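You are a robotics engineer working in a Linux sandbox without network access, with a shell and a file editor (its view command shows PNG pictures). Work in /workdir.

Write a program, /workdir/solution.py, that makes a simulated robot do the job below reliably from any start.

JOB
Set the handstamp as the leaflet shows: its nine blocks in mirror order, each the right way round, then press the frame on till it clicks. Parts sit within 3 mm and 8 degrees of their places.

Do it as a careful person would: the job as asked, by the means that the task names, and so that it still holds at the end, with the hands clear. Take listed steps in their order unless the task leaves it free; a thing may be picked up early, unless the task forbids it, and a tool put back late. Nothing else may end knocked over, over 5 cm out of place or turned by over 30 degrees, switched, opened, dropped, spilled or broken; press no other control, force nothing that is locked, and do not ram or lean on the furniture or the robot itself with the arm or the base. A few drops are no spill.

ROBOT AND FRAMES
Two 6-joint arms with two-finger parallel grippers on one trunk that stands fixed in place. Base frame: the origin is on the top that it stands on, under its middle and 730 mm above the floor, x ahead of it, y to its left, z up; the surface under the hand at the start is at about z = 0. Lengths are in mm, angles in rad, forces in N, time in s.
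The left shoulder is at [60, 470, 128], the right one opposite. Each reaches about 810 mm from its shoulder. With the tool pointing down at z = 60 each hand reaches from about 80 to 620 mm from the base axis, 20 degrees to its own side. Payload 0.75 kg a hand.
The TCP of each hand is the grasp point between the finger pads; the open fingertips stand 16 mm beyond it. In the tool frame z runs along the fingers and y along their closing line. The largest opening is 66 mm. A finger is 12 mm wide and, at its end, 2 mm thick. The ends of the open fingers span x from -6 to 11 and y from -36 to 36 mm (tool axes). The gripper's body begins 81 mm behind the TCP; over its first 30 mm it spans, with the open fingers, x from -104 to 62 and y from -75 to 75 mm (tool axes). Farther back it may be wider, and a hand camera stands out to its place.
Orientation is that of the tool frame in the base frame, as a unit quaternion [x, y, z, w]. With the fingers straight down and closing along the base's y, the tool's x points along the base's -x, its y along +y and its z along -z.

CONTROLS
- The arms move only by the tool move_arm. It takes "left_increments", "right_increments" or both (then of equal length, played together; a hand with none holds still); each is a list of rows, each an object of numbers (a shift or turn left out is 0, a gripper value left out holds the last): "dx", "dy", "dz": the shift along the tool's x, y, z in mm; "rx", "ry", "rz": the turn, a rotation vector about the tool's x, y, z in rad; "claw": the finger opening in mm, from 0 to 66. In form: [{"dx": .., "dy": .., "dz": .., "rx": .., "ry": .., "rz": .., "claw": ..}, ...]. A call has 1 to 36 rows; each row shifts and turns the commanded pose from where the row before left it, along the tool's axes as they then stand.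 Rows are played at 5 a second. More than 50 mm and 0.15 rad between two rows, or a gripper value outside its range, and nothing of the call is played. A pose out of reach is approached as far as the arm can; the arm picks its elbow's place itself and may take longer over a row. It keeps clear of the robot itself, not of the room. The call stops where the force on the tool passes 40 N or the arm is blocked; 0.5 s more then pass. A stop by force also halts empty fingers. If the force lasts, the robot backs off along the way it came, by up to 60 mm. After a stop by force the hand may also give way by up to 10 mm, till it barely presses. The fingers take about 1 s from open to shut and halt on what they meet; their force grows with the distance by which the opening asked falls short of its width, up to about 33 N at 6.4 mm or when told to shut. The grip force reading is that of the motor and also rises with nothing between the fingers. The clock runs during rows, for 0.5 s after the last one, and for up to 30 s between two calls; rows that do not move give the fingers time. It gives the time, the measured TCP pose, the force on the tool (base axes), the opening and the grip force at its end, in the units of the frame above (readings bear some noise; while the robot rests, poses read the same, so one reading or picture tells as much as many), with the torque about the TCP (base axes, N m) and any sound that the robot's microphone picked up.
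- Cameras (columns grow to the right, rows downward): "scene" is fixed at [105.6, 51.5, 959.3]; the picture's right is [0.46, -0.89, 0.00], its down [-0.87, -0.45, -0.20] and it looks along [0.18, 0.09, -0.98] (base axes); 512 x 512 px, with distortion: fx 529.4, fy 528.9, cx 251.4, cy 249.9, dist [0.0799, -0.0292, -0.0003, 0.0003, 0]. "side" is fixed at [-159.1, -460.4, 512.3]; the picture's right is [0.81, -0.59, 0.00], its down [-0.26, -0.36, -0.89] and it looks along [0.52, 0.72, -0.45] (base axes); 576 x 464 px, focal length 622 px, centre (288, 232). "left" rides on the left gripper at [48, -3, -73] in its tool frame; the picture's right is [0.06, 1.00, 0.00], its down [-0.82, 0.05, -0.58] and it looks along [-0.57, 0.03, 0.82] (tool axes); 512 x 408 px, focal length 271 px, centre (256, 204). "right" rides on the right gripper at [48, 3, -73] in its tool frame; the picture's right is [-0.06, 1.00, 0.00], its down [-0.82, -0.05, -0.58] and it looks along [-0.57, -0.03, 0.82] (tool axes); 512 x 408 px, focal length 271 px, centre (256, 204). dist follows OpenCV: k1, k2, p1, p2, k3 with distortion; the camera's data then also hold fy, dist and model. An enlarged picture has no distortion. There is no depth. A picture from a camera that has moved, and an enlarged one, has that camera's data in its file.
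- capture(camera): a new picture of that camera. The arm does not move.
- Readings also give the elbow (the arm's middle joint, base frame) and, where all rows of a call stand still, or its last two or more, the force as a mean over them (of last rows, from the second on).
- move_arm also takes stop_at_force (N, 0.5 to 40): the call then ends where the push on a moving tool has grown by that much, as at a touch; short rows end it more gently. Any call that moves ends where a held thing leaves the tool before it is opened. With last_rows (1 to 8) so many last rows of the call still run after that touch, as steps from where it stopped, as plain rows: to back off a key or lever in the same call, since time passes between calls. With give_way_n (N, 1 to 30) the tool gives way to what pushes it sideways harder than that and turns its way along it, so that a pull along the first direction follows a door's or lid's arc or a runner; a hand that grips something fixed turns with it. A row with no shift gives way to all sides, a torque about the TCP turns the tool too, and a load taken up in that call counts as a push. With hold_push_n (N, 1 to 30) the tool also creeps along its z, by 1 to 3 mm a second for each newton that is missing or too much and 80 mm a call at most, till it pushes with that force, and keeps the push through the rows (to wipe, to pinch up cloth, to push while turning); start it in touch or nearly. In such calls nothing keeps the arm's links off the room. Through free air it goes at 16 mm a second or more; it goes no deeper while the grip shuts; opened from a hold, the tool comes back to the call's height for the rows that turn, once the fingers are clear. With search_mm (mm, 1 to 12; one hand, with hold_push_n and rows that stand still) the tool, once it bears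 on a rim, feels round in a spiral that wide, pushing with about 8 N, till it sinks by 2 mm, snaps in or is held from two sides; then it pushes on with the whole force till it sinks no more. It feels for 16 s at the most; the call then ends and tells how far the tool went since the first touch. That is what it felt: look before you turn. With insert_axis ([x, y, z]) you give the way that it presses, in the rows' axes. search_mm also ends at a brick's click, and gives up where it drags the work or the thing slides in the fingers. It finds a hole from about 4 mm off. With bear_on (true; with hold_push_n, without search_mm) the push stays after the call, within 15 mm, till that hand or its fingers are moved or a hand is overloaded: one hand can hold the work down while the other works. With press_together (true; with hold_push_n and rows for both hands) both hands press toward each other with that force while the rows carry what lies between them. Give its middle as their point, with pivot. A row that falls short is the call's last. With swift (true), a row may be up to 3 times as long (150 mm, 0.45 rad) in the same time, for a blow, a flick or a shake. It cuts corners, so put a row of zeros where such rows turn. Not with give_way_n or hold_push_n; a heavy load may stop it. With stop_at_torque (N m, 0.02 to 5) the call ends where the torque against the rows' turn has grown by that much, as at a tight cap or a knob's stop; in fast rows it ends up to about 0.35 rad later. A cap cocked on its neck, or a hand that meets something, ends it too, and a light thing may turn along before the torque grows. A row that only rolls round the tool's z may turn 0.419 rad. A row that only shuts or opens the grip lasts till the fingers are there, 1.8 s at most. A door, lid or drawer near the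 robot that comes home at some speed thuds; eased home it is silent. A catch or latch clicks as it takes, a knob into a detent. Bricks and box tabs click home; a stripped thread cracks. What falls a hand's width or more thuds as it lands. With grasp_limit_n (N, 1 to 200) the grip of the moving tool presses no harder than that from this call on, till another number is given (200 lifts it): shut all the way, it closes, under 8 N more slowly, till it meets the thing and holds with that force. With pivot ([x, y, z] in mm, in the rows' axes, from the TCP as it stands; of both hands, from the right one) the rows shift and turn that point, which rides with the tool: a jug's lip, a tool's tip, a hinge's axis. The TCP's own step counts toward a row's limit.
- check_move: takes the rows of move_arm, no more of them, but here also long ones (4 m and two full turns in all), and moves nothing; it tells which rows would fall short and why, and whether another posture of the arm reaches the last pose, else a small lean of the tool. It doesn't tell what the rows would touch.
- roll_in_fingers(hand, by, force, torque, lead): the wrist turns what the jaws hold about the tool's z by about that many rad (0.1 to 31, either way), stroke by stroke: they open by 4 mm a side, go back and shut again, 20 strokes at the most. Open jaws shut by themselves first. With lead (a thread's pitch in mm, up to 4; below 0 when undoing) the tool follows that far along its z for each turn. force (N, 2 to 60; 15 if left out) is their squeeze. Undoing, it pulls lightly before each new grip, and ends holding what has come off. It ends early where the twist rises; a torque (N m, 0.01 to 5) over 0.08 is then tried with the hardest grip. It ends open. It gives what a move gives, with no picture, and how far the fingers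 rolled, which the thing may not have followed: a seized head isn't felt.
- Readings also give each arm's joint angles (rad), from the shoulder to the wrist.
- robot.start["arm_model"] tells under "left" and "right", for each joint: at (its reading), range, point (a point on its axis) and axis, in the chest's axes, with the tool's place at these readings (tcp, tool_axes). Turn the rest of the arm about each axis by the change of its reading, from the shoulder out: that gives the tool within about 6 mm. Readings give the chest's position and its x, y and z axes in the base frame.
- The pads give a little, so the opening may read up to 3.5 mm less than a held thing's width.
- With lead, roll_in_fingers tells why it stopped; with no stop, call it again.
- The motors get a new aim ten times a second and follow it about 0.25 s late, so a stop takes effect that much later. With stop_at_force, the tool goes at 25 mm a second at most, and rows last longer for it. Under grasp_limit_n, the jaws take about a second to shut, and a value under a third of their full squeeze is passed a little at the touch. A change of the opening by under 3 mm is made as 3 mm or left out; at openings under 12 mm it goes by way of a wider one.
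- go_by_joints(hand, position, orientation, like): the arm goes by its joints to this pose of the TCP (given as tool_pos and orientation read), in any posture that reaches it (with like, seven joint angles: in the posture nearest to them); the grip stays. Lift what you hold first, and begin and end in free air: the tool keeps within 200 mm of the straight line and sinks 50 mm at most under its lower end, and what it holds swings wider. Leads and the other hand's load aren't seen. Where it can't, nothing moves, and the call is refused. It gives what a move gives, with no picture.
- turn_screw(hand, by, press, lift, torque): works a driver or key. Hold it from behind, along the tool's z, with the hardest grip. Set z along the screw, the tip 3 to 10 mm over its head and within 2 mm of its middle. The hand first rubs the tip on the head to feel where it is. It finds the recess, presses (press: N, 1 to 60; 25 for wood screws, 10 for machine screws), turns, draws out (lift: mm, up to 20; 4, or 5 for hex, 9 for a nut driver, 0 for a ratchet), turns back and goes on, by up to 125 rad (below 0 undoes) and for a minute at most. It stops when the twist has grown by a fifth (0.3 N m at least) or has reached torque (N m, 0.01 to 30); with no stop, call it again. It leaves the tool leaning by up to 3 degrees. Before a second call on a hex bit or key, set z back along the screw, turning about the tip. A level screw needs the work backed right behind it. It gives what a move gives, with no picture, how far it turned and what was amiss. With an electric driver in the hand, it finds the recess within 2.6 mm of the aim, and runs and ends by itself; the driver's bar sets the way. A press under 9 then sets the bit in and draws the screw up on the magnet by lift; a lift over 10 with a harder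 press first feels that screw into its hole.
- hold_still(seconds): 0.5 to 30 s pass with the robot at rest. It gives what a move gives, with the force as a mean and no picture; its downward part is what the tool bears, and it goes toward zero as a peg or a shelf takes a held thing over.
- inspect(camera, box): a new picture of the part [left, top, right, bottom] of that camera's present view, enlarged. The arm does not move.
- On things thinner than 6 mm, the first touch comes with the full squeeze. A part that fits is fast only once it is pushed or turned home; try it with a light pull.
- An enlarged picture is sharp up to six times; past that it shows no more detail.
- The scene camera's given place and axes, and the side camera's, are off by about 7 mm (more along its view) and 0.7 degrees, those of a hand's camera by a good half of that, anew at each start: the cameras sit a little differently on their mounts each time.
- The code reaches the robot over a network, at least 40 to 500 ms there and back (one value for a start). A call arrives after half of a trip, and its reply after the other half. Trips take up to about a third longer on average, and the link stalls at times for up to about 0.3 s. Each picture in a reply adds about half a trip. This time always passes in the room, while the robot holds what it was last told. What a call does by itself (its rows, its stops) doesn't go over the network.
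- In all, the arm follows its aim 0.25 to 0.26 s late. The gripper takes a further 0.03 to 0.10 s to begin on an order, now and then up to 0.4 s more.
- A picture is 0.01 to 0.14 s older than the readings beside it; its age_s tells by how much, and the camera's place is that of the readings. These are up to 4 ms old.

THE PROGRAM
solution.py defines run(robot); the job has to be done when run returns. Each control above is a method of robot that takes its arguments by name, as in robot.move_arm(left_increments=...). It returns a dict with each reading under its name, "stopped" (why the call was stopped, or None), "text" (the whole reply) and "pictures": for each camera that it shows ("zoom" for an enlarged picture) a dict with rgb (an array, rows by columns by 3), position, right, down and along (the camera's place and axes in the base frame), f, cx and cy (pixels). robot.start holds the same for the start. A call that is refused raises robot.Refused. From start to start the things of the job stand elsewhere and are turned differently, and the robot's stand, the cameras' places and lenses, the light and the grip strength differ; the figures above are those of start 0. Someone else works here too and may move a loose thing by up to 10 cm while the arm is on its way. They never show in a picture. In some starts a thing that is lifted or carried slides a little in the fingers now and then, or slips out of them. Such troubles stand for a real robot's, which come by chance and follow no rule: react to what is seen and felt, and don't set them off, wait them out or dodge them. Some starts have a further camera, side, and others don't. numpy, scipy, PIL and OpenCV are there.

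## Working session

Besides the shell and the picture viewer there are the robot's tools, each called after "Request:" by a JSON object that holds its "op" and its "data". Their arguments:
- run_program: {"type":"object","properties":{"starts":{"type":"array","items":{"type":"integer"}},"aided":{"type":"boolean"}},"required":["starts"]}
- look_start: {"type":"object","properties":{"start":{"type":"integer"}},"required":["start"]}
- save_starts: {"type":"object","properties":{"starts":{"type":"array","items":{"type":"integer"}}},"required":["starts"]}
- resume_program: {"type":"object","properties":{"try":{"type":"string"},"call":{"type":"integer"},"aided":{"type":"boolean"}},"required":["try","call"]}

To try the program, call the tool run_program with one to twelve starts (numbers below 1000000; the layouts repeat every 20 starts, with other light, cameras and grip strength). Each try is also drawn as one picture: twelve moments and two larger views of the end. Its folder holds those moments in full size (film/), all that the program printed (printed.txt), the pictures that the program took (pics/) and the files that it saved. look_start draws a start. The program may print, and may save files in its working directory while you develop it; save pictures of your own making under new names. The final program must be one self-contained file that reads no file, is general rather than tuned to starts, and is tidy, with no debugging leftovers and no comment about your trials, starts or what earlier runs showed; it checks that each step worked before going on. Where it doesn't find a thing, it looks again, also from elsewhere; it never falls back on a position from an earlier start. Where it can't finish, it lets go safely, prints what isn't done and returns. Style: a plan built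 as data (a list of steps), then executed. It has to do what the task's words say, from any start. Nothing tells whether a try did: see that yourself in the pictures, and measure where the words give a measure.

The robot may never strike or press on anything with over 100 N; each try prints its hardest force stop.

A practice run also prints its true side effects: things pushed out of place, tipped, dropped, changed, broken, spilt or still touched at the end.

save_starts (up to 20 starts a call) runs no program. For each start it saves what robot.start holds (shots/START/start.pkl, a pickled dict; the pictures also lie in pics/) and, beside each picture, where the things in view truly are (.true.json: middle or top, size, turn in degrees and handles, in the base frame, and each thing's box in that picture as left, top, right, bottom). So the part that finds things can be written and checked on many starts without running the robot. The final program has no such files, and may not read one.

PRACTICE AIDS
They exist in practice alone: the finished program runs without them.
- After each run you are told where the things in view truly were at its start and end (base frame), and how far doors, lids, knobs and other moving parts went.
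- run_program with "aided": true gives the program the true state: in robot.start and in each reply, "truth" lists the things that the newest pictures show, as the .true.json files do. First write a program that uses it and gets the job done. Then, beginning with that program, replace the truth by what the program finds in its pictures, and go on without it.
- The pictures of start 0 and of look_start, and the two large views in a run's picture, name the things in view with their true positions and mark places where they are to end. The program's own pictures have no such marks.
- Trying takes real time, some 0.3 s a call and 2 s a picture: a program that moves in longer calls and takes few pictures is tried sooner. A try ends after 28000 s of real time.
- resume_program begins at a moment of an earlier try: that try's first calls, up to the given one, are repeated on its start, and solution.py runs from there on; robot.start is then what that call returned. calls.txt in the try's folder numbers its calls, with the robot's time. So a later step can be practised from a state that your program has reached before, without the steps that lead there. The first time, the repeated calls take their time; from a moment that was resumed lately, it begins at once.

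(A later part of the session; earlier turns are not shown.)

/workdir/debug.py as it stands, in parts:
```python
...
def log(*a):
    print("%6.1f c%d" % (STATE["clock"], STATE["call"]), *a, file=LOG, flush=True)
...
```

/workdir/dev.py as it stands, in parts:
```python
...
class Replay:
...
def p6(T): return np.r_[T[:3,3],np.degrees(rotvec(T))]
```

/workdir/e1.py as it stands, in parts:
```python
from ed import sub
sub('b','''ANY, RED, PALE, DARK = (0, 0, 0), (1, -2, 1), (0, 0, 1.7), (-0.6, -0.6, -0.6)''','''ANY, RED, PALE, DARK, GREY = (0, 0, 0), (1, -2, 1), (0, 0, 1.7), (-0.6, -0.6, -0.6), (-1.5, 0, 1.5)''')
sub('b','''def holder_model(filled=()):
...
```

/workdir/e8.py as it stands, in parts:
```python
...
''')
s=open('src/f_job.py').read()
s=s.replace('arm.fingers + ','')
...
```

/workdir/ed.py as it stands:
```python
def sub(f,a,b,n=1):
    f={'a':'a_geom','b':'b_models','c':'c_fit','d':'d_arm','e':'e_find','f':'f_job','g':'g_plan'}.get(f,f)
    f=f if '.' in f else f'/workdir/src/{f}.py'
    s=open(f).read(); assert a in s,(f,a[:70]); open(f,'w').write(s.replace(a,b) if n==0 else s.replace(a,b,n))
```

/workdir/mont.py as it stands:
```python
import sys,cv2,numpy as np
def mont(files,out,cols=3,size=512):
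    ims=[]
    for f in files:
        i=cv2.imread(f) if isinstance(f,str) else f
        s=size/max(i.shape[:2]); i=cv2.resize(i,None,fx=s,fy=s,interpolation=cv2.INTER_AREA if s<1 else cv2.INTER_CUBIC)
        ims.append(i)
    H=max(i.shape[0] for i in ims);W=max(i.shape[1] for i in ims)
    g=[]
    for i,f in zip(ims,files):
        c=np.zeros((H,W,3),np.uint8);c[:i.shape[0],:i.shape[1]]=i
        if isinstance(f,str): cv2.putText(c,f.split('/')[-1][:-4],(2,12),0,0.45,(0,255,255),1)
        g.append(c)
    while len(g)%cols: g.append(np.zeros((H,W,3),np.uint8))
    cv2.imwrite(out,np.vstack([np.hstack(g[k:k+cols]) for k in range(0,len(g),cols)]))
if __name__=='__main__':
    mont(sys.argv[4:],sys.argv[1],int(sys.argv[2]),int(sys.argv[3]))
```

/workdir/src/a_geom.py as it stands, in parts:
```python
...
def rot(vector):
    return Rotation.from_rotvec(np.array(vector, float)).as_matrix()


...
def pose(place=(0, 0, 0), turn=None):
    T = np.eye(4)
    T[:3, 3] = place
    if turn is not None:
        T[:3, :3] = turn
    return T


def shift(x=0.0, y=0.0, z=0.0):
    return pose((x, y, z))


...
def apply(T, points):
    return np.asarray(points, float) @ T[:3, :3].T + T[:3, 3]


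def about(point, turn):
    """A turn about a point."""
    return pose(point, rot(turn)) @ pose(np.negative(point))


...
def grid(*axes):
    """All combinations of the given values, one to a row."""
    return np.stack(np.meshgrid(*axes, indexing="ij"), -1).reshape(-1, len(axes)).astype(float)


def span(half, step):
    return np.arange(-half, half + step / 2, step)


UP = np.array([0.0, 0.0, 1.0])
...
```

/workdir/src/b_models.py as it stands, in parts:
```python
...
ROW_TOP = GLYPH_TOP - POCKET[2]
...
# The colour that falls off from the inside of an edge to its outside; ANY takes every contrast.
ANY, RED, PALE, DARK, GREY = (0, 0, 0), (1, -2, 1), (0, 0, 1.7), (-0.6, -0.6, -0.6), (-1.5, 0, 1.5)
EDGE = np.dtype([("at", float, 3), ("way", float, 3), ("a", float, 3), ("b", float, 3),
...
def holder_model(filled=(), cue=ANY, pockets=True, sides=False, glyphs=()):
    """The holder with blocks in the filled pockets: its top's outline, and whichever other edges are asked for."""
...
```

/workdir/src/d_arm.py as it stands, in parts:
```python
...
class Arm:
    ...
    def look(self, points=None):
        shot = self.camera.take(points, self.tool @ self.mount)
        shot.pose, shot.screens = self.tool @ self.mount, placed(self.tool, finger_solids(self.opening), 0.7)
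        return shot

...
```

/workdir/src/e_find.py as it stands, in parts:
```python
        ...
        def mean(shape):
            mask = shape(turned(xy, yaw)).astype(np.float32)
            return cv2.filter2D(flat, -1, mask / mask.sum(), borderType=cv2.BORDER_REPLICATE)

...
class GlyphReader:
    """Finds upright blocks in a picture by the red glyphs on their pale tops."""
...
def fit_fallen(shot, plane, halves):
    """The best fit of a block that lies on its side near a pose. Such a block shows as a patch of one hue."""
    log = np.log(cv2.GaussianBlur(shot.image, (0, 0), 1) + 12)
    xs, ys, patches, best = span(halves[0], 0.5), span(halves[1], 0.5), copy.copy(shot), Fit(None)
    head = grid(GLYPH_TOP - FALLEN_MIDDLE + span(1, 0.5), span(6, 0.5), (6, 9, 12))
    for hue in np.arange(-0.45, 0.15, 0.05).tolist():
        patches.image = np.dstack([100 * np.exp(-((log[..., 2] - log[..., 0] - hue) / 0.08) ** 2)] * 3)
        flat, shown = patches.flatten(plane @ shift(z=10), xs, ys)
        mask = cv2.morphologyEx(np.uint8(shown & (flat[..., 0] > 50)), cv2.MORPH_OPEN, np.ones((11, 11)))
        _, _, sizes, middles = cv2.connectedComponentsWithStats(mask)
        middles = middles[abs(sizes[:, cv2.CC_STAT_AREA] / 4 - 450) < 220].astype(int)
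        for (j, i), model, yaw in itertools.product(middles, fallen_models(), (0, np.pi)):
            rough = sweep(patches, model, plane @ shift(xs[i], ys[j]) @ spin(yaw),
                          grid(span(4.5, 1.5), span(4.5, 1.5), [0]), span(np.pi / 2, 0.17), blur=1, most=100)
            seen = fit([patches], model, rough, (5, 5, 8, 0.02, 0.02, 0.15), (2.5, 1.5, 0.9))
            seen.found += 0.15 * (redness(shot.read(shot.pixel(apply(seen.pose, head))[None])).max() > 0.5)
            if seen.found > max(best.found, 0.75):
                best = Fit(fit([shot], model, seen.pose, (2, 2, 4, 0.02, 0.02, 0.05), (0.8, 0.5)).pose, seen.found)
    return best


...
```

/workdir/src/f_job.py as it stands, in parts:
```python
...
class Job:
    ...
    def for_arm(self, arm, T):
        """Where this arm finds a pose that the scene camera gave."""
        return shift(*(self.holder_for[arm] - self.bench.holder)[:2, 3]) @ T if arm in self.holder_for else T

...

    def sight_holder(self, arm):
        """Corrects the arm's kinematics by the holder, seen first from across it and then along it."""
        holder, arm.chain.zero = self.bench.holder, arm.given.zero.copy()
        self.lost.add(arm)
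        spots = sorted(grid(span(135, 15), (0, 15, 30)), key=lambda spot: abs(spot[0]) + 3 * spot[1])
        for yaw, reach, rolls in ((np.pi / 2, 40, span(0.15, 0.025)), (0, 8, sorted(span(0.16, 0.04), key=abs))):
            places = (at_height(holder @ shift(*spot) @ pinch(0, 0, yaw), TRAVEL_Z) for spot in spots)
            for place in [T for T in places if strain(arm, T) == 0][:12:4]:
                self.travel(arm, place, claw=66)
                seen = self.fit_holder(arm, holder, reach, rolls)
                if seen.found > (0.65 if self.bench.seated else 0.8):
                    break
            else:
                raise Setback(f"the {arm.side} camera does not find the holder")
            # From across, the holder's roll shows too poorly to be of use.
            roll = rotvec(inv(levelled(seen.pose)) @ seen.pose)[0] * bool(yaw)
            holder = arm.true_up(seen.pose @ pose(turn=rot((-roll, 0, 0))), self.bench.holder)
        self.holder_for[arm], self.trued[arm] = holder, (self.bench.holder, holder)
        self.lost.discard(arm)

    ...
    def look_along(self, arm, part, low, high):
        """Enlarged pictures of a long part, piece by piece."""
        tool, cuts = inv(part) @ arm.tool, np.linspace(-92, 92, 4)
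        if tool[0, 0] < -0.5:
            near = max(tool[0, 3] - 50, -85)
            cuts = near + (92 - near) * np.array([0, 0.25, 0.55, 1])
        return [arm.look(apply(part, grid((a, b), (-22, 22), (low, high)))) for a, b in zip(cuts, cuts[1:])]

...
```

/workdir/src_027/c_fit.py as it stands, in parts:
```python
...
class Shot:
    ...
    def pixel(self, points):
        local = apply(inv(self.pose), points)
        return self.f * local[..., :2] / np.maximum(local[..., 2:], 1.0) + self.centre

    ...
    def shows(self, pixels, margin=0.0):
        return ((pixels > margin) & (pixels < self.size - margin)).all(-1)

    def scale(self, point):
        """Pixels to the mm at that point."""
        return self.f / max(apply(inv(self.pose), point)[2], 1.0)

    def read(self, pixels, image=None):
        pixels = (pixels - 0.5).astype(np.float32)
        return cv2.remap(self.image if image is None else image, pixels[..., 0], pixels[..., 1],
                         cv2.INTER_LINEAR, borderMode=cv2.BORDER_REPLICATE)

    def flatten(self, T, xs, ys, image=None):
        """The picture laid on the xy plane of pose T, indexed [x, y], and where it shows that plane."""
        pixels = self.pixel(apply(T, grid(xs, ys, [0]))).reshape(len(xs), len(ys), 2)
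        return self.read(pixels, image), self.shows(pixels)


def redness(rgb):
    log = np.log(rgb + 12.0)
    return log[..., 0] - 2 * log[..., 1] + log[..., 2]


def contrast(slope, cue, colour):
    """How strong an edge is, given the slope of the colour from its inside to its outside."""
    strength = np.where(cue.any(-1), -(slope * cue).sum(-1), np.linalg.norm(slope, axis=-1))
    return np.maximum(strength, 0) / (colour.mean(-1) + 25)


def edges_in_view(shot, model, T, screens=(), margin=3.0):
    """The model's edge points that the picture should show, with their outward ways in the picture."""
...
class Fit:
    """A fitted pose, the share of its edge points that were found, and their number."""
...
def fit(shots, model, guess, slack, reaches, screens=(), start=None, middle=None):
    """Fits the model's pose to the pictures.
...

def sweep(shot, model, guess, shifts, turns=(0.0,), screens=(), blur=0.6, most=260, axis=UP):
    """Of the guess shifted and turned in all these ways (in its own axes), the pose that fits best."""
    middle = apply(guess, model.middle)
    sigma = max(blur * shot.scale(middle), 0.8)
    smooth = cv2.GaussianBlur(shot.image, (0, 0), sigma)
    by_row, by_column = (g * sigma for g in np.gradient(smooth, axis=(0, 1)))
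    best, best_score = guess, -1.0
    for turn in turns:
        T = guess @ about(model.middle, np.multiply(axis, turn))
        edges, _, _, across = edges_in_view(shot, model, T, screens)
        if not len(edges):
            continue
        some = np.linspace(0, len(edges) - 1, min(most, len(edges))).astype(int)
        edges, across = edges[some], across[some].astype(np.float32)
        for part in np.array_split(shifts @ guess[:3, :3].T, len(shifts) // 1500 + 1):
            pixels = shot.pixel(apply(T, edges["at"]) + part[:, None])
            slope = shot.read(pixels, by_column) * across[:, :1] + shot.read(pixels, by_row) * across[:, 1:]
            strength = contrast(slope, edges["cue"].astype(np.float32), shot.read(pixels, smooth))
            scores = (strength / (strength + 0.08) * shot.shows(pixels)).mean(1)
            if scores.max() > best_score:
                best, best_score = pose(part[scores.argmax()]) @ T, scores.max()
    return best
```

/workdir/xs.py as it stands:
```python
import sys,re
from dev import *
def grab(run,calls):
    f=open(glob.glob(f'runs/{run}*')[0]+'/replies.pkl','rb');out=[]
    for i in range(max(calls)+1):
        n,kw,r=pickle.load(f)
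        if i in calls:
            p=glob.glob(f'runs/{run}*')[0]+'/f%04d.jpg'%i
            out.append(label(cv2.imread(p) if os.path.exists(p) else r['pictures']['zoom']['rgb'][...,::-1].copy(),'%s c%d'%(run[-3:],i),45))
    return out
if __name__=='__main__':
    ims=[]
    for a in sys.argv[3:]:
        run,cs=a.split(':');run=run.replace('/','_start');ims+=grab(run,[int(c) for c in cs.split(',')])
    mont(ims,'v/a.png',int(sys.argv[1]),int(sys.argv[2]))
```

View /workdir/v/a.png

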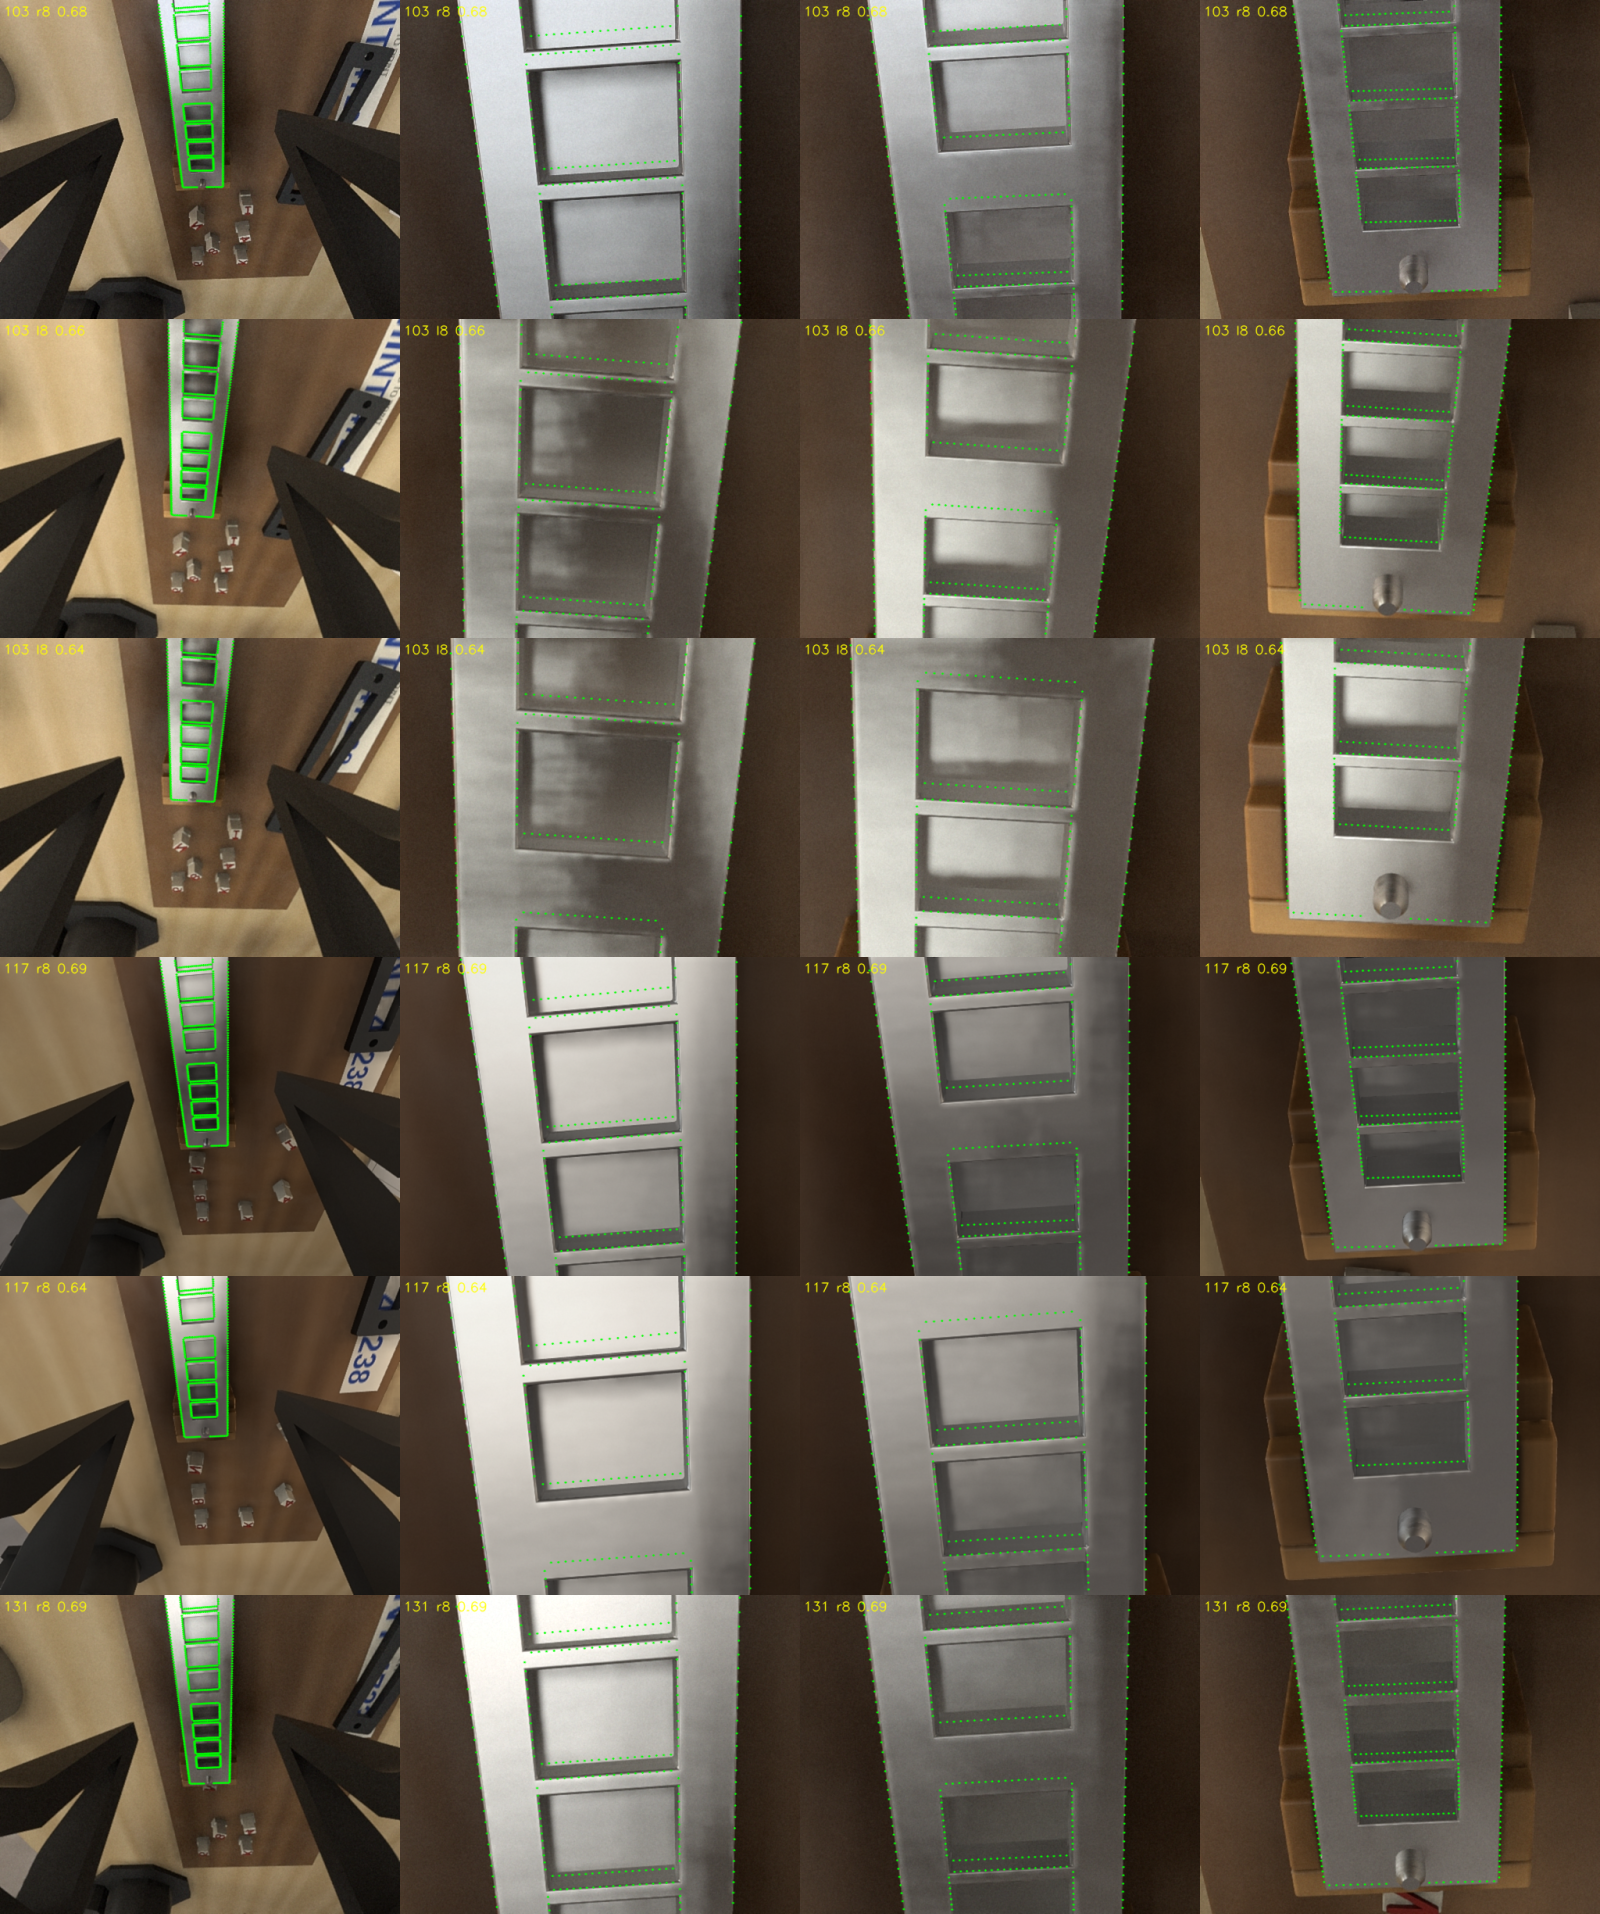

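```bash
cd /workdir; cat > e9.py <<'EOF'
from ed import sub
import re
s=open('src/c_fit.py').read()
a=s.index('def sweep(')
s=s[:a]+'''def edge_scores(shot, model, poses, moves, screens, blur, most):
    """How well the model's edges show at each of these poses, moved in each of these ways."""
    sigma = max(blur * shot.scale(apply(poses[0], model.middle)), 0.8)
    smooth = cv2.GaussianBlur(shot.image, (0, 0), sigma)
    by_row, by_column = (g * sigma for g in np.gradient(smooth, axis=(0, 1)))
    scores = np.zeros((len(poses), len(moves)))
    for T, row in zip(poses, scores):
        edges, _, _, across = edges_in_view(shot, model, T, screens)
        some = np.linspace(0, len(edges) - 1, min(most, len(edges))).astype(int)
        edges, across = edges[some], across[some].astype(np.float32)
        for part in np.array_split(np.arange(len(moves)), len(moves) // 1500 + 1) if len(edges) else ():
            pixels = shot.pixel(apply(T, edges["at"]) + moves[part, None])
            slope = shot.read(pixels, by_column) * across[:, :1] + shot.read(pixels, by_row) * across[:, 1:]
            strength = contrast(slope, edges["cue"].astype(np.float32), shot.read(pixels, smooth))
            row[part] = (strength / (strength + 0.08) * shot.shows(pixels)).mean(1)
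    return scores


def sweep(shots, model, guess, shifts, turns=(0.0,), screens=(), blur=0.6, most=260, axis=UP):
    """Of the guess shifted and turned in all these ways (in its own axes), the pose that fits best."""
    poses, moves = [guess @ about(model.middle, np.multiply(axis, turn)) for turn in turns], shifts @ guess[:3, :3].T
    scores = sum(edge_scores(shot, model, poses, moves, screens, blur, most) for shot in shots)
    turn, move = np.unravel_index(scores.argmax(), scores.shape)
    return pose(moves[move]) @ poses[turn]
'''
s=s.replace('''    def flatten(self''','''    def recoloured(self, image):
        other = copy.copy(self)
        other.image = image
        return other

    def hues(self):
        """The picture without its light and shade."""
        return self.recoloured(100 * (self.image + 12) / (self.image[..., :1] + 12))

    def flatten(self''')
open('src/c_fit.py','w').write(s)
for f in ('d_arm','e_find','f_job'):
    s=open(f'src/{f}.py').read()
    s=re.sub(r'sweep\((shot|patches|shots\[1\]),',r'sweep([\1],',s);open(f'src/{f}.py','w').write(s)
sub('e','''    xs, ys, patches, best = span(halves[0], 0.5), span(halves[1], 0.5), copy.copy(shot), Fit(None)''','''    xs, ys, best = span(halves[0], 0.5), span(halves[1], 0.5), Fit(None)''')
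sub('e','''        patches.image = np.dstack([100 * np.exp(-((log[..., 2] - log[..., 0] - hue) / 0.08) ** 2)] * 3)''','''        patches = shot.recoloured(np.dstack([100 * np.exp(-((log[..., 2] - log[..., 0] - hue) / 0.08) ** 2)] * 3))''')
EOF
python3 e9.py; cat > x_h.py <<'EOF'
def fit_holder(self, arm, guess, reach, rolls):
        seated, shot, fits = self.bench.seated, arm.look(), []
        outline = holder_model(seated, PALE, pockets=False, sides=True, glyphs=seated)
        top, whole = holder_model(seated, PALE, pockets=False, glyphs=seated), holder_model(seated, glyphs=seated)
        rough = sweep([shot.hues()], outline, guess, grid(span(reach, 2), span(reach, 2), span(reach / 4, reach / 4)),
                      span(reach / 160, 0.04), blur=1.5, most=160)
        rough = fit([shot.hues()], outline, rough, (6, 6, 10, 1e-4, 0.06, 0.06), (8, 6, 4, 2, 1)).pose
        shots = self.look_along(arm, rough, -10, ROW_TOP * bool(seated))
        hues = [s.hues() for s in shots]
        for roll in rolls:
            start = fit(hues, top, rough @ pose(turn=rot((roll, 0, 0))), (6, 6, 10, 1e-4, 0.05, 0.06), (4, 2, 1)).pose
            if SLIDE: start = sweep([shot, *shots], whole, start, grid(span(reach / 2, 0.5), [0], [0]), blur=0.4)
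            fits.append(fit(shots, whole, start, (6, 6, 10, 0.03, 0.03, 0.06), (2, 1.2, 0.7, 0.5)))
        best = max(f.found for f in fits)
        return next(f for f in fits if f.found > best - 0.05)
Job.fit_holder=fit_holder;SLIDE=int(os.environ.get('SLIDE',1))
EOF
export OMP_NUM_THREADS=1 OPENBLAS_NUM_THREADS=1; SLIDE=0 python3 t_h2.py | grep '!'; python3 t_h2.py
```

```text
025t117 r40 0.94>0.94 r-1 | r8 0.71>0.92 r0 | r8 0.67>0.75! r5 | r8 0.91>0.91 r-0(2) | l40 0.94>0.94 r-3 | l8 0.92>0.91 r-2(-0) 9s
028t100 r40 0.61>0.93 r2 | r40 0.65>0.68! r2 | r40 0.52>0.58! r5 7s
024t103 r40 0.93>0.93 r-2 | r8 0.68>0.90 r4 | r8 0.92>0.92 r4(2) | l40 0.90>0.92 r-2 | l8 0.66>0.90 r0 | l8 0.64>0.90 r1 | l8 0.94>0.94 r-0(0) 12s
024t104 r40 0.93>0.93 r3 | r8 0.71>0.94 r8 | r8 0.52>0.96 r6 | r8 0.64>0.97 r5(5) 6s
024t106 r40 0.94>0.94 r-1 | r8 0.93>0.93 r2(1) | l40 0.92>0.93 r-3 | l8 0.93>0.92 r-2(-2) 8s
024t117 r40 0.90>0.91 r-1 | r8 0.69>0.91 r2 | r8 0.64>0.93 r2 | r8 0.87>0.87 r0(1) | l40 0.91>0.91 r-3 | l8 0.93>0.93 r-2(-1) 10s
024t118 r40 0.92>0.91 r1 | r8 0.94>0.94 r4(5) | l40 0.91>0.91 r-5 | l8 0.89>0.90 r-4(-3) 8s
024t119 r40 0.92>0.92 r-3 | r8 0.93>0.93 r-1(0) | l40 0.94>0.94 r-4 | l8 0.92>0.93 r-1(-2) 9s
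024t129 r40 0.90>0.90 r-3 | r8 0.89>0.89 r-6(-2) | l40 0.91>0.91 r-3 | l8 0.94>0.95 r-4(-3) 8s
024t130 r40 0.90>0.91 r-0 | r8 0.93>0.93 r1(2) | l40 0.95>0.95 r-1 | l8 0.97>0.97 r4(2) 8s
024t131 r40 0.83>0.87 r-1 | r8 0.69>0.97 r0 | r8 0.65>0.93 r1 | r8 0.93>0.93 r-0(1) | l40 0.93>0.94 r-5 | l8 0.91>0.91 r-7(-4) 10s
024t135 r40 0.91>0.91 r-4 | r8 0.92>0.92 r-5(-3) | l40 0.88>0.86 r-1 | l8 0.95>0.95 r0(1) 8s
025t104 r40 0.93>0.93 r3 | r8 0.74>0.94 r7 | r8 0.96>0.96 r6(7) | l40 0.94>0.94 r1 | l8 0.98>0.97 r4(nan) 10s
025t109 r40 0.90>0.90 r-2 | r8 0.84>0.85 r-2(nan) | l40 0.89>0.89 r-3 | l8 0.88>0.88 r-1(nan) 8s
025t117 r40 0.94>0.94 r-1 | r8 0.71>0.92 r0 | r8 0.67>0.75! r5 | r8 0.91>0.91 r-0(2) | l40 0.94>0.94 r-3 | l8 0.92>0.91 r-2(-0) 11s
025t130 r40 0.91>0.91 r-0 | r8 0.93>0.93 r4(nan) | l40 0.93>0.93 r-1 | l8 0.95>0.95 r4(nan) 8s
026t109 r40 0.89>0.89 r-2 | r8 0.87>0.87 r-4(nan) | l40 0.91>0.92 r-3 | l8 0.89>0.89 r-0(-0) 9s
026t130 r40 0.89>0.88 r0 | r8 0.91>0.91 r5(nan) | l40 0.92>0.92 r-1 | l8 0.92>0.92 r1(2) 8s
027t140 r40 0.88>0.88 r1 | r8 0.95>0.95 r4(7) | l40 0.89>0.90 r-7 | l8 0.90>0.90 r-7(-5) 8s
027t141 r40 0.91>0.92 r-2 | r8 0.68>0.86 r-1 | r8 0.93>0.93 r2(1) | l40 0.96>0.96 r-5 | l8 0.89>0.90 r-5(-4) 10s
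027t142 r40 0.93>0.93 r-2 | r8 0.87>0.87 r-4(-1) | l40 0.95>0.95 r3 | l8 0.97>0.98 r8(6) 9s
027t143 r40 0.94>0.94 r-1 | r8 0.94>0.94 r3(2) | l40 0.95>0.95 r-2 | l8 0.91>0.91 r0(1) 9s
027t144 r40 0.93>0.94 r2 | r8 0.92>0.92 r4(10) | l40 0.95>0.95 r0 | l8 0.97>0.97 r2(2) 9s
027t145 r40 0.90>0.90 r-0 | r8 0.88>0.88 r1(1) | l40 0.95>0.94 r-5 | l8 0.89>0.89 r-6(-7) 10s
027t146 r40 0.91>0.91 r-1 | r8 0.90>0.92 r4(2) | l40 0.90>0.88 r-3 | l8 0.91>0.91 r-2(-2) 9s
027t147 r40 0.89>0.90 r-0 | r8 0.70>0.89 r5 | r8 0.63>0.92 r4 | r8 0.89>0.89 r1(2) | l40 0.94>0.94 r-2 | l8 0.91>0.91 r-2(-1) 12s
027t148 r40 0.93>0.93 r-4 | r8 0.87>0.87 r2(1) | l40 0.87>0.90 r-2 | l8 0.90>0.90 r-3(-2) 9s
027t149 r40 0.88>0.89 r-2 | r8 0.66>0.84 r3 | r8 0.85>0.85 r-0(-0) | l40 0.91>0.91 r-3 | l8 0.88>0.89 r-2(-1) 11s
027t150 r40 0.95>0.95 r-1 | r8 0.93>0.93 r3(2) | l40 0.93>0.94 r-1 | l8 0.92>0.92 r1(1) 8s
027t151 r40 0.91>0.92 r-2 | r8 0.68>0.91 r0 | r8 0.64>0.90 r0 | r8 0.95>0.95 r3(0) | l40 0.92>0.92 r-6 | l8 0.84>0.84 r-6(-3) 11s
028t100 r40 0.61>0.93 r2 | r40 0.65>0.88 r2 | r40 0.52>0.59! r5 10s
028t101 r40 0.92>0.92 r-1 | r8 0.92>0.92 r3(2) | l40 0.96>0.96 r-5 | l8 0.91>0.91 r-4(nan) 10s
028t102 r40 0.92>0.92 r-2 | r8 0.86>0.86 r3(nan) | l40 0.93>0.92 r3 | l8 0.93>0.93 r5(5) 8s
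028t105 r40 0.91>0.91 r-1 | r8 0.89>0.89 r5(nan) | l40 0.87>0.90 r-5 | l8 0.90>0.91 r-8(-6) 8s
```

```bash
cd /workdir; rm x_h.py; cat > e9.py <<'EOF'
from ed import sub
s=open('src/f_job.py').read()
a=s.index('    def fit_holder');b=s.index('    def sight_holder')
s=s[:a]+'''    def fit_holder(self, arm, guess, reach, rolls):
        """Finds the holder by its outline, then fits its pockets too, beginning at each of these rolls."""
        seated, shot, fits = self.bench.seated, arm.look(), []
        outline = holder_model(seated, PALE, pockets=False, sides=True, glyphs=seated)
        top, whole = holder_model(seated, PALE, pockets=False, glyphs=seated), holder_model(seated, glyphs=seated)
        shifts = grid(span(reach, 2), span(reach, 2), span(reach / 4, reach / 4))
        rough = sweep([shot.hues()], outline, guess, shifts, span(reach / 160, 0.04), blur=1.5, most=160)
        rough = fit([shot.hues()], outline, rough, (6, 6, 10, 1e-4, 0.06, 0.06), (8, 6, 4, 2, 1)).pose
        shots = self.look_along(arm, rough, -10, ROW_TOP * bool(seated))
        hues = [piece.hues() for piece in shots]
        for roll in rolls:
            start = fit(hues, top, rough @ pose(turn=rot((roll, 0, 0))), (6, 6, 10, 1e-4, 0.05, 0.06), (4, 2, 1)).pose
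            start = sweep([shot, *shots], whole, start, grid(span(reach / 2, 0.5), [0], [0]), blur=0.4)
            fits.append(fit(shots, whole, start, (6, 6, 10, 0.03, 0.03, 0.06), (2, 1.2, 0.7, 0.5)))
        best = max(f.found for f in fits)
        return next(f for f in fits if f.found > best - 0.05)

'''+s[b:]
open('src/f_job.py','w').write(s)
sub('f','''        self.lost.add(arm)
        spots =''','''        self.lost.add(arm)
        failures = self.failures[arm, "holder"]
        spots =''')
sub('f','''[:12:4]:''','''[failures % 4:12:4]:''')
sub('f','''                if seen.found > (0.65 if self.bench.seated else 0.8):
                    break
            else:
''','''                if seen.found > (0.68 if self.bench.seated else 0.8) - 0.03 * failures:
                    break
            else:
                self.failures[arm, "holder"] += 1
''')
sub('b','ANY, RED, PALE, DARK, GREY = (0, 0, 0), (1, -2, 1), (0, 0, 1.7), (-0.6, -0.6, -0.6), (-1.5, 0, 1.5)','ANY, RED, PALE, DARK = (0, 0, 0), (1, -2, 1), (0, 0, 1.7), (-0.6, -0.6, -0.6)')
EOF
python3 e9.py; grep -A22 "DROP I" runs/028_start101/log.txt | cut -c1-260; grep -A200 "DROP I" runs/028_start105/log.txt | grep -v "approach\|> set_block\|sink" | head -42| cut -c1-220
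```

```text
 435.5 c248 DROP I 0.37
 435.5 c248 SETBACK seat_block test drop 
 435.5 c248 > let_go
 441.9 c250 > prepare
 441.9 c265   take_stock H [279.6  -64.7  -90.01] seated M | I[297, -104, 40] A[263, 197, -75] 2[329, 197, -80] T[263, 142, -100] 3[352, 48, 175] 7[288, 56, 10] 4[334, -236, -10] 8[258, -253, -10] N[282, -194, -30] 6[266, -329, -85] K[332, -329, -95] | F [ 408
 441.9 c265 > true_arms
 441.9 c265 > set_block M
 441.9 c265 > set_block I
 441.9 c265   plan_block I right [12.  0.  0.] True clear 4.0 
 441.9 c265 > pick r I 22.8 20
 453.3 c268 SETBACK sight_block block I is not where it was 
 455.7 c271 SETBACK sight_block block I is not where it was 
 458.2 c274 SETBACK sight_block block I is not where it was 
 458.2 c274 SETBACK pick the part is not where it was 
 458.2 c274 > let_go
 463.2 c275 > prepare
 463.2 c290   take_stock H [279.6  -64.7  -90.01] seated M | I[297, -104, 40] A[263, 197, -75] 2[329, 197, -80] T[263, 142, -100] 3[352, 48, 175] 7[288, 56, 10] 4[334, -236, -10] 8[258, -253, -10] N[282, -194, -30] 6[266, -329, -85] K[332, -329, -95] | F [ 408
 463.2 c290 > true_arms
 463.2 c290 > set_block M
 463.2 c290 > set_block I
 463.2 c290   plan_block I right [12.  0.  0.] True clear 4.0 
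 463.2 c290 > pick r I 22.8 20
 474.3 c293 SETBACK sight_block block I is not where it was 
 343.9 c216 DROP I 0.32
 343.9 c216 SETBACK seat_block test drop 
 343.9 c216 > let_go
 352.7 c218 > prepare
 352.7 c233   take_stock H [202.57  25.5  -89.77] seated M | 7[202, 171, -55] A[186, 284, -75] 2[275, 303, -150] T[192, 242, -30] 3[260, 77, 170] 8[228, -200, 30] N[207, -146, -55] 4[281, -185, 55] K[254, -238, -95] 6[18
 352.7 c233 > true_arms
 352.7 c233 > find_fallen
 352.7 c245   find_fallen [366.81 350.39  10.     0.     0.   -88.36] 
 352.7 c245 > stand_up
 352.7 c245   plan_fallen left [0.  0.  3.5 0.  0.  0. ] 
 352.7 c245   free_spot a fallen block [311.91 185.95 -89.77] 
 352.7 c245 > pick l a fallen block 25 20
 387.6 c247   sight_fallen l 25 d [ 27.11  -2.31  14.58   3.25  -2.46 178.46] tip [  30.65   -5.95   96.32   -3.33    1.49 -178.23] t_fallen:0.85/0.00/84
 387.6 c247 SETBACK pick the part is not where it was 
 387.6 c247 > let_go
 393.3 c248 > prepare
 393.3 c263   take_stock H [202.57  25.5  -89.77] seated M | 7[202, 171, -55] A[186, 284, -75] 2[275, 303, -150] T[192, 243, -30] 3[260, 77, 170] 8[228, -200, 30] N[207, -146, -55] 4[281, -185, 55] K[254, -238, -95] 6[18
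 393.3 c263 > true_arms
 393.3 c263 > find_fallen
 393.3 c275   find_fallen [ 230.22 -171.91   10.     -0.     -0.   -132.28] 
 393.3 c275 > stand_up
 393.3 c275   plan_fallen right [  0.    0.    3.5   0.    0.  180. ] 
 393.3 c275   free_spot a fallen block [ 333.55 -213.97  -89.77] 
 393.3 c275 > pick r a fallen block 25 20
 425.7 c277   sight_fallen r 25 d [-4.55 -5.66  3.42 -2.18  0.33 -1.97] tip [   3.47    0.89  105.72   -0.01    3.3  -178.13] t_fallen:0.89/0.00/108
 429.3 c279   sight_fallen r 10 d [-3.83  6.   -3.17 -1.17  0.16 -0.22] tip [   6.14   -3.55   37.07    0.82    2.07 -179.65] t_fallen:0.95/0.00/104
 434.1 c282   sight_fallen r 8 d [-1.58  1.25  0.12 -0.05 -0.54 -0.54] tip [   1.68    0.41   20.89   -0.86    0.41 -179.48] t_fallen:0.97/0.00/116
 439.0 c285   sight_fallen r 8 d [ 0.42 -0.36  0.65 -0.01 -0.97 -0.01] tip [   0.18    1.71   21.25   -1.62    0.33 -179.86] t_fallen:0.96/0.00/114
 444.0 c288   sight_fallen r 8 d [ 0.1  -0.01  0.13  0.16 -0.76  0.06] tip [  0.39   0.6   20.61   1.2   -0.04 179.84] t_fallen:0.97/0.00/115
 449.7 c290 TRUTH I [ 248. -152.   16.  159.   90.]
 449.7 c290   grip 0 20 (14.0, 18.0) 
 452.1 c291 TRUTH I [ 249. -151.   41. -151.   90.]
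 452.1 c291   gauge r held [  0.    0.    3.5   0.    0.  180. ] 
 452.1 c291 > put_down r
 454.9 c292 TRUTH I [ 250. -153.  121.  -83.   90.]
 458.6 c293 TRUTH I [ 342. -203.  121.  -36.   87.]
 458.6 c293   gauge r held [  0.    0.    3.5   0.    0.  180. ] 
 461.6 c294 TRUTH I [ 340. -202.   37.  -34.   87.]
 463.4 c295 TRUTH I [ 338. -198.   38.  -32.   88.]
 465.4 c296 TRUTH I [ 341. -202.   28.  -35.   87.]
 466.9 c297 TRUTH I [ 340. -202.   25.  -35.   87.]
 468.5 c298 TRUTH I [ 340. -202.   21.  -35.   87.]
```

```bash
cd /workdir; grep -A400 "DROP I" runs/028_start105/log.txt | grep -v "approach\|> set_block\|sink\|TRUTH\|take_stock\|> prepare\|> true" | sed -n 24,60p| cut -c1-200; python3 xs.py 4 400 028/101:267,270,273 028/105:247; cp v/a.png v/b.png;  grep -n "SETBACK\|DROP\|find_fallen \[\|sight_fallen" runs/028_start102/log.txt | cut -c1-170 | head -40
```

```text
 449.7 c290   grip 0 20 (14.0, 18.0) 
 452.1 c291   gauge r held [  0.    0.    3.5   0.    0.  180. ] 
 452.1 c291 > put_down r
 458.6 c293   gauge r held [  0.    0.    3.5   0.    0.  180. ] 
 476.1 c302   grip 23.0 (22.8, 0.1) 
 478.5 c303 > pick r a fallen block 25 20
 488.9 c306   sight_fallen r 25 d [-10.67   5.62  15.04  -0.49   0.26   0.38] tip [66.27 -7.44 99.91  0.8  31.23  0.08] t_fallen:0.93/0.00/111
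 493.1 c308   sight_fallen r 10 d [ 5.27  1.53 -4.25  0.84  0.09 -0.31] tip [-4.9  -0.57 38.43 -1.   31.45 -0.09] t_fallen:0.91/0.00/69
 497.9 c311   sight_fallen r 8 d [ 1.42  1.83 -2.73 -1.42 -3.7  -0.52] tip [ 2.74 -1.7  25.29  1.21 35.06  0.8 ] t_fallen:0.96/0.00/94
 502.8 c314   sight_fallen r 8 d [ 0.44 -1.3   0.38  0.71 -4.52  0.31] tip [ 1.68  1.35 22.48 -0.42 35.96 -0.74] t_fallen:0.89/0.00/88
 508.0 c317   sight_fallen r 8 d [ 0.15 -1.56  0.54  0.64  0.95  1.28] tip [-0.88  1.12 22.23 -0.55 30.5  -1.29] t_fallen:0.87/0.00/76
 512.7 c320   sight_fallen r 8 d [ 0.22  0.64 -1.25  1.43 -4.18 -1.82] tip [ 2.12  1.05 23.52 -1.56 35.85  1.37] t_fallen:0.87/0.00/87
 518.4 c323   sight_fallen r 8 d [ 1.03 -2.28  1.17 -0.41  0.28  0.09] tip [-1.4   1.44 21.59  0.37 31.29  0.09] t_fallen:0.69/0.00/59
 523.0 c326   sight_fallen r 8 d [-0.17  0.19 -1.77  0.03 -3.38  0.82] tip [ 0.33 -0.85 24.9   0.08 35.01 -0.64] t_fallen:0.79/0.00/77
 528.5 c328   grip 0 20 (18.0, 18.3) 
 530.8 c329   gauge r held [ 0.    0.    4.7   0.   31.51  0.  ] 
 530.8 c329 > put_down r
 537.2 c331   gauge r held [ 0.    0.    4.7   0.   31.51  0.  ] 
 558.7 c343   grip 27.0 (27.2, 0.1) 
 572.4 c362 > find_fallen
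 572.4 c374   find_fallen [366.59 358.62  10.     0.     0.   -89.08] 
 572.4 c374 > stand_up
 572.4 c374   plan_fallen left [0.  0.  3.5 0.  0.  0. ] 
 572.4 c374   free_spot a fallen block [311.91 185.95 -89.77] 
 572.4 c374 > pick l a fallen block 25 20
 606.4 c376   sight_fallen l 25 d [ 31.32  -3.    12.89  -0.06   2.63 178.94] tip [  31.32   -0.38   97.45    0.02   -3.16 -179.02] t_fallen:0.88/0.00/77
 606.4 c376 SETBACK pick the part is not where it was 
 606.4 c376 > let_go
 612.2 c392 > find_fallen
 612.2 c404   find_fallen [366.58 358.62  10.     0.     0.   -89.27] 
 612.2 c404 > stand_up
 612.2 c404   plan_fallen left [0.  0.  3.5 0.  0.  0. ] 
 612.2 c404   free_spot a fallen block [311.91 185.95 -89.77] 
 612.2 c404 > pick l a fallen block 25 20
 646.9 c406   sight_fallen l 25 d [ 31.19  -2.63  12.75  -0.42   0.3  179.24] tip [  31.62   -1.79   96.89    0.43   -0.72 -179.25] t_fallen:0.86/0.00/79
 646.9 c406 SETBACK pick the part is not where it was 
 646.9 c406 > let_go
36:  90.8 c64 DROP M 0.07
37:  90.8 c64 SETBACK seat_block test drop 
46: 177.1 c160 SETBACK search M is not found 
49: 187.5 c173   find_fallen [445.26 109.66  10.     0.     0.   128.31] 
55: 203.8 c175 SETBACK sight_fallen the fallen block is not where it was 
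56: 206.0 c177 SETBACK sight_fallen the fallen block is not where it was 
57: 208.1 c179 SETBACK sight_fallen the fallen block is not where it was 
58: 208.1 c179 SETBACK pick the part is not where it was 
65: 217.7 c209   find_fallen [350.26 303.19  10.     0.     0.    16.8 ] 
70: 241.4 c211   sight_fallen l 25 d [-1.67 -4.51  0.28  0.51 -1.03  0.59] tip [  5.7    4.82 109.71  -0.49   0.84  -0.53] t_fallen:0.99/0.00/109
71: 244.8 c213   sight_fallen l 10 d [-2.44 -0.96  0.71  2.38  4.82 -0.6 ] tip [-0.53  0.74 35.09 -2.61 -5.17  0.19] t_fallen:0.81/0.00/92
73: 251.1 c217   sight_fallen l 8 d [ 21.11 -25.     0.6    0.    -0.   128.65] tip [  30.75   -0.62   20.93   -0.15    0.19 -128.5 ] t_fallen:0.00/0.00/0
74: 251.1 c217 SETBACK approach a place is out of reach 
81: 259.3 c247   find_fallen [349.6  302.51  10.     0.     0.    17.74] 
86: 284.4 c249   sight_fallen l 25 d [-0.93 -4.02 -0.26 -0.45 -1.5  -0.5 ] tip [  3.18   2.82 110.14   0.34   1.53   0.46] t_fallen:0.98/0.00/110
87: 287.8 c251   sight_fallen l 10 d [-1.6  -1.37  0.77  1.41  4.24 -0.2 ] tip [-2.77  2.11 33.06 -1.3  -4.15  0.33] t_fallen:0.82/0.00/94
89: 292.3 c254   sight_fallen l 8 d [-0.96  0.01 -0.19  1.35  2.79  0.1 ] tip [ 1.14 -0.02 22.06 -1.22 -2.93 -0.31] t_fallen:0.79/0.00/90
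91: 296.9 c257   sight_fallen l 8 d [-0.18 -0.17  0.9  -0.1   1.25 -0.23] tip [-0.57  0.2  18.87 -0.01 -1.32  0.21] t_fallen:0.75/0.00/86
116: 335.3 c274   sight_fallen l 25 d [-1.72  0.07  5.08  0.86  0.31 -2.38] tip [ 57.35   3.16 106.45  -1.74  31.06   2.03] t_fallen:0.92/0.00/110
117: 339.4 c276   sight_fallen l 10 d [-0.37 -0.49  1.95 -1.18  1.5   0.21] tip [-0.81 -1.6  30.04  0.85 30.51  0.13] t_fallen:0.71/0.00/54
119: 344.1 c279   sight_fallen l 8 d [ 0.03 -0.32 -1.41 -1.52  1.64  0.33] tip [-0.47 -0.85 23.81  1.51 29.95  0.23] t_fallen:0.79/0.00/59
214: 495.5 c373 DROP I 0.39
215: 495.5 c373 SETBACK seat_block test drop 
296: 628.4 c455 DROP N 1.0
297: 628.4 c455 SETBACK seat_block test drop 
308: 721.3 c550 SETBACK search N is not found 
311: 731.5 c563   find_fallen [442.68 118.43  10.     0.     0.   129.16] 
317: 749.3 c565 SETBACK sight_fallen the fallen block is not where it was 
318: 751.8 c567 SETBACK sight_fallen the fallen block is not where it was 
319: 754.3 c569 SETBACK sight_fallen the fallen block is not where it was 
320: 754.3 c569 SETBACK pick the part is not where it was 
331: 847.4 c664 SETBACK search N is not found 
334: 857.9 c677   find_fallen [ 438.48  113.62   10.     -0.     -0.   -179.14] 
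340: 874.0 c679 SETBACK sight_fallen the fallen block is not where it was 
341: 877.0 c681 SETBACK sight_fallen the fallen block is not where it was 
342: 879.4 c683   sight_fallen l 25 d [-44.43  34.4    3.02  -0.01   0.01  99.39] tip [ -53.92 -102.81   95.68   16.47  -17.73   79.04] t_fallen:1.00/0.00/3
343: 879.4 c683 SETBACK pick the part is not where it was 
354: 970.7 c778 SETBACK search N is not found 
359:1003.2 c803   find_fallen [316.34  14.    10.     0.     0.    89.43] 
365:1029.9 c807   sight_fallen l 25 d [  -0.29   -4.5    19.66    0.6    -0.05 -178.13] tip [  0.87  -4.01  89.01  -0.22   0.13 177.75] t_fallen:0.60/0.00/42
```

View /workdir/v/b.png

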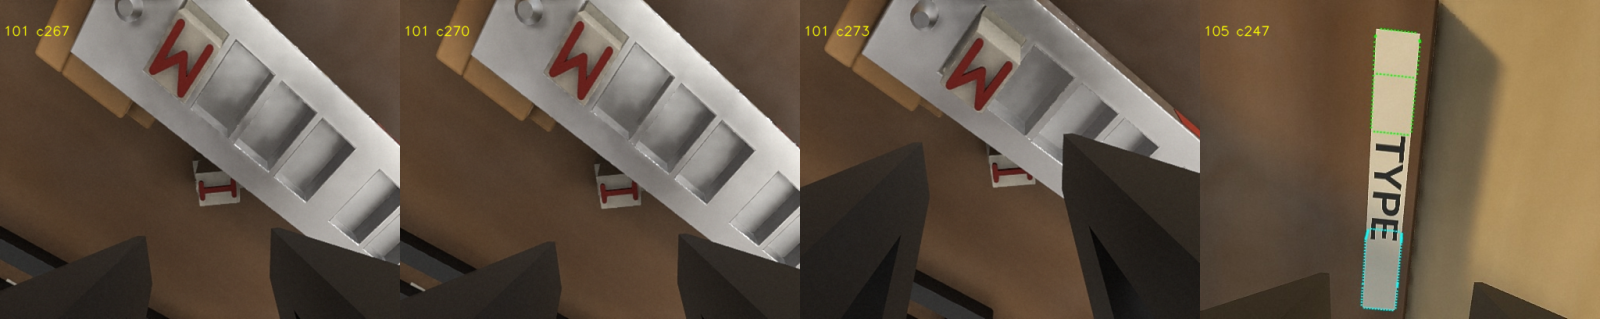

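```bash
cd /workdir; grep -A400 "DROP I" runs/028_start105/log.txt | grep  "TRUTH\|grip\|sink" | sed -n 24,62p| cut -c1-100 | grep -v sink; python3 xs.py 4 400 028/105:306,308,311,320,323,326 028/102:213,217,254,257,276,279; cat > t_g.py <<'EOF'
from dev import *
R=Replay('028_start101',265);sh,arm=R.shot(267)
g=R.job.for_arm(arm,R.job.bench.blocks['I'])
rd=GlyphReader()
print(p6(g),{k:(round(float(v[0]),2),p6(v[1])) for k,v in rd.read(sh,g,(45,45)).items()})
log=np.log(sh.image+12);red=np.minimum(redness(sh.image),2*(log[...,0]-log[...,1])).clip(0)
flat,seen=sh.flatten(g@shift(z=24.7),span(38,.5),span(38,.5),red);print(np.median(flat[seen]),flat.max())
cv2.imwrite('v/b.png',cv2.resize((flat*150).clip(0,255).astype(np.uint8),None,fx=3,fy=3))
EOF
python3 t_g.py
```

```text
 530.8 c329 TRUTH I [ 340. -202.   41.    4.   90.]
 533.6 c330 TRUTH I [ 342. -205.  116.   -5.   90.]
 537.2 c331 TRUTH I [ 343. -205.  126.  -87.   28.]
 540.0 c332 TRUTH I [ 343. -203.   51.  -86.   28.]
 541.8 c333 TRUTH I [ 338. -201.   50.  -86.   28.]
 543.7 c334 TRUTH I [ 344. -205.   43.  -86.   28.]
 546.9 c336 TRUTH I [ 344. -204.   39.  -86.   28.]
 548.4 c337 TRUTH I [ 344. -204.   36.  -86.   28.]
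 550.0 c338 TRUTH I [ 344. -205.   32.  -86.   28.]
 551.6 c339 TRUTH I [ 344. -205.   30.  -86.   28.]
 553.1 c340 TRUTH I [ 344. -205.   28.  -86.   28.]
 554.7 c341 TRUTH I [ 344. -204.   24.  -86.   28.]
 556.3 c342 TRUTH I [ 345. -204.   24.  -86.   25.]
 558.7 c343 TRUTH I [ 346. -212.   16.  -24.   90.]
 558.7 c343   grip 27.0 (27.2, 0.1) 
[ 278.97 -100.98   52.      0.      0.     39.99] {'M': (0.96, array([ 259.26, -123.39,   52.  ,   -0.  ,   -0.  ,  -90.01])), 'T': (0.7, array([ 276.78,  -97.6 ,   52.  ,   -0.  ,   -0.  , -140.01]))}
0.001822101 0.9027035
```

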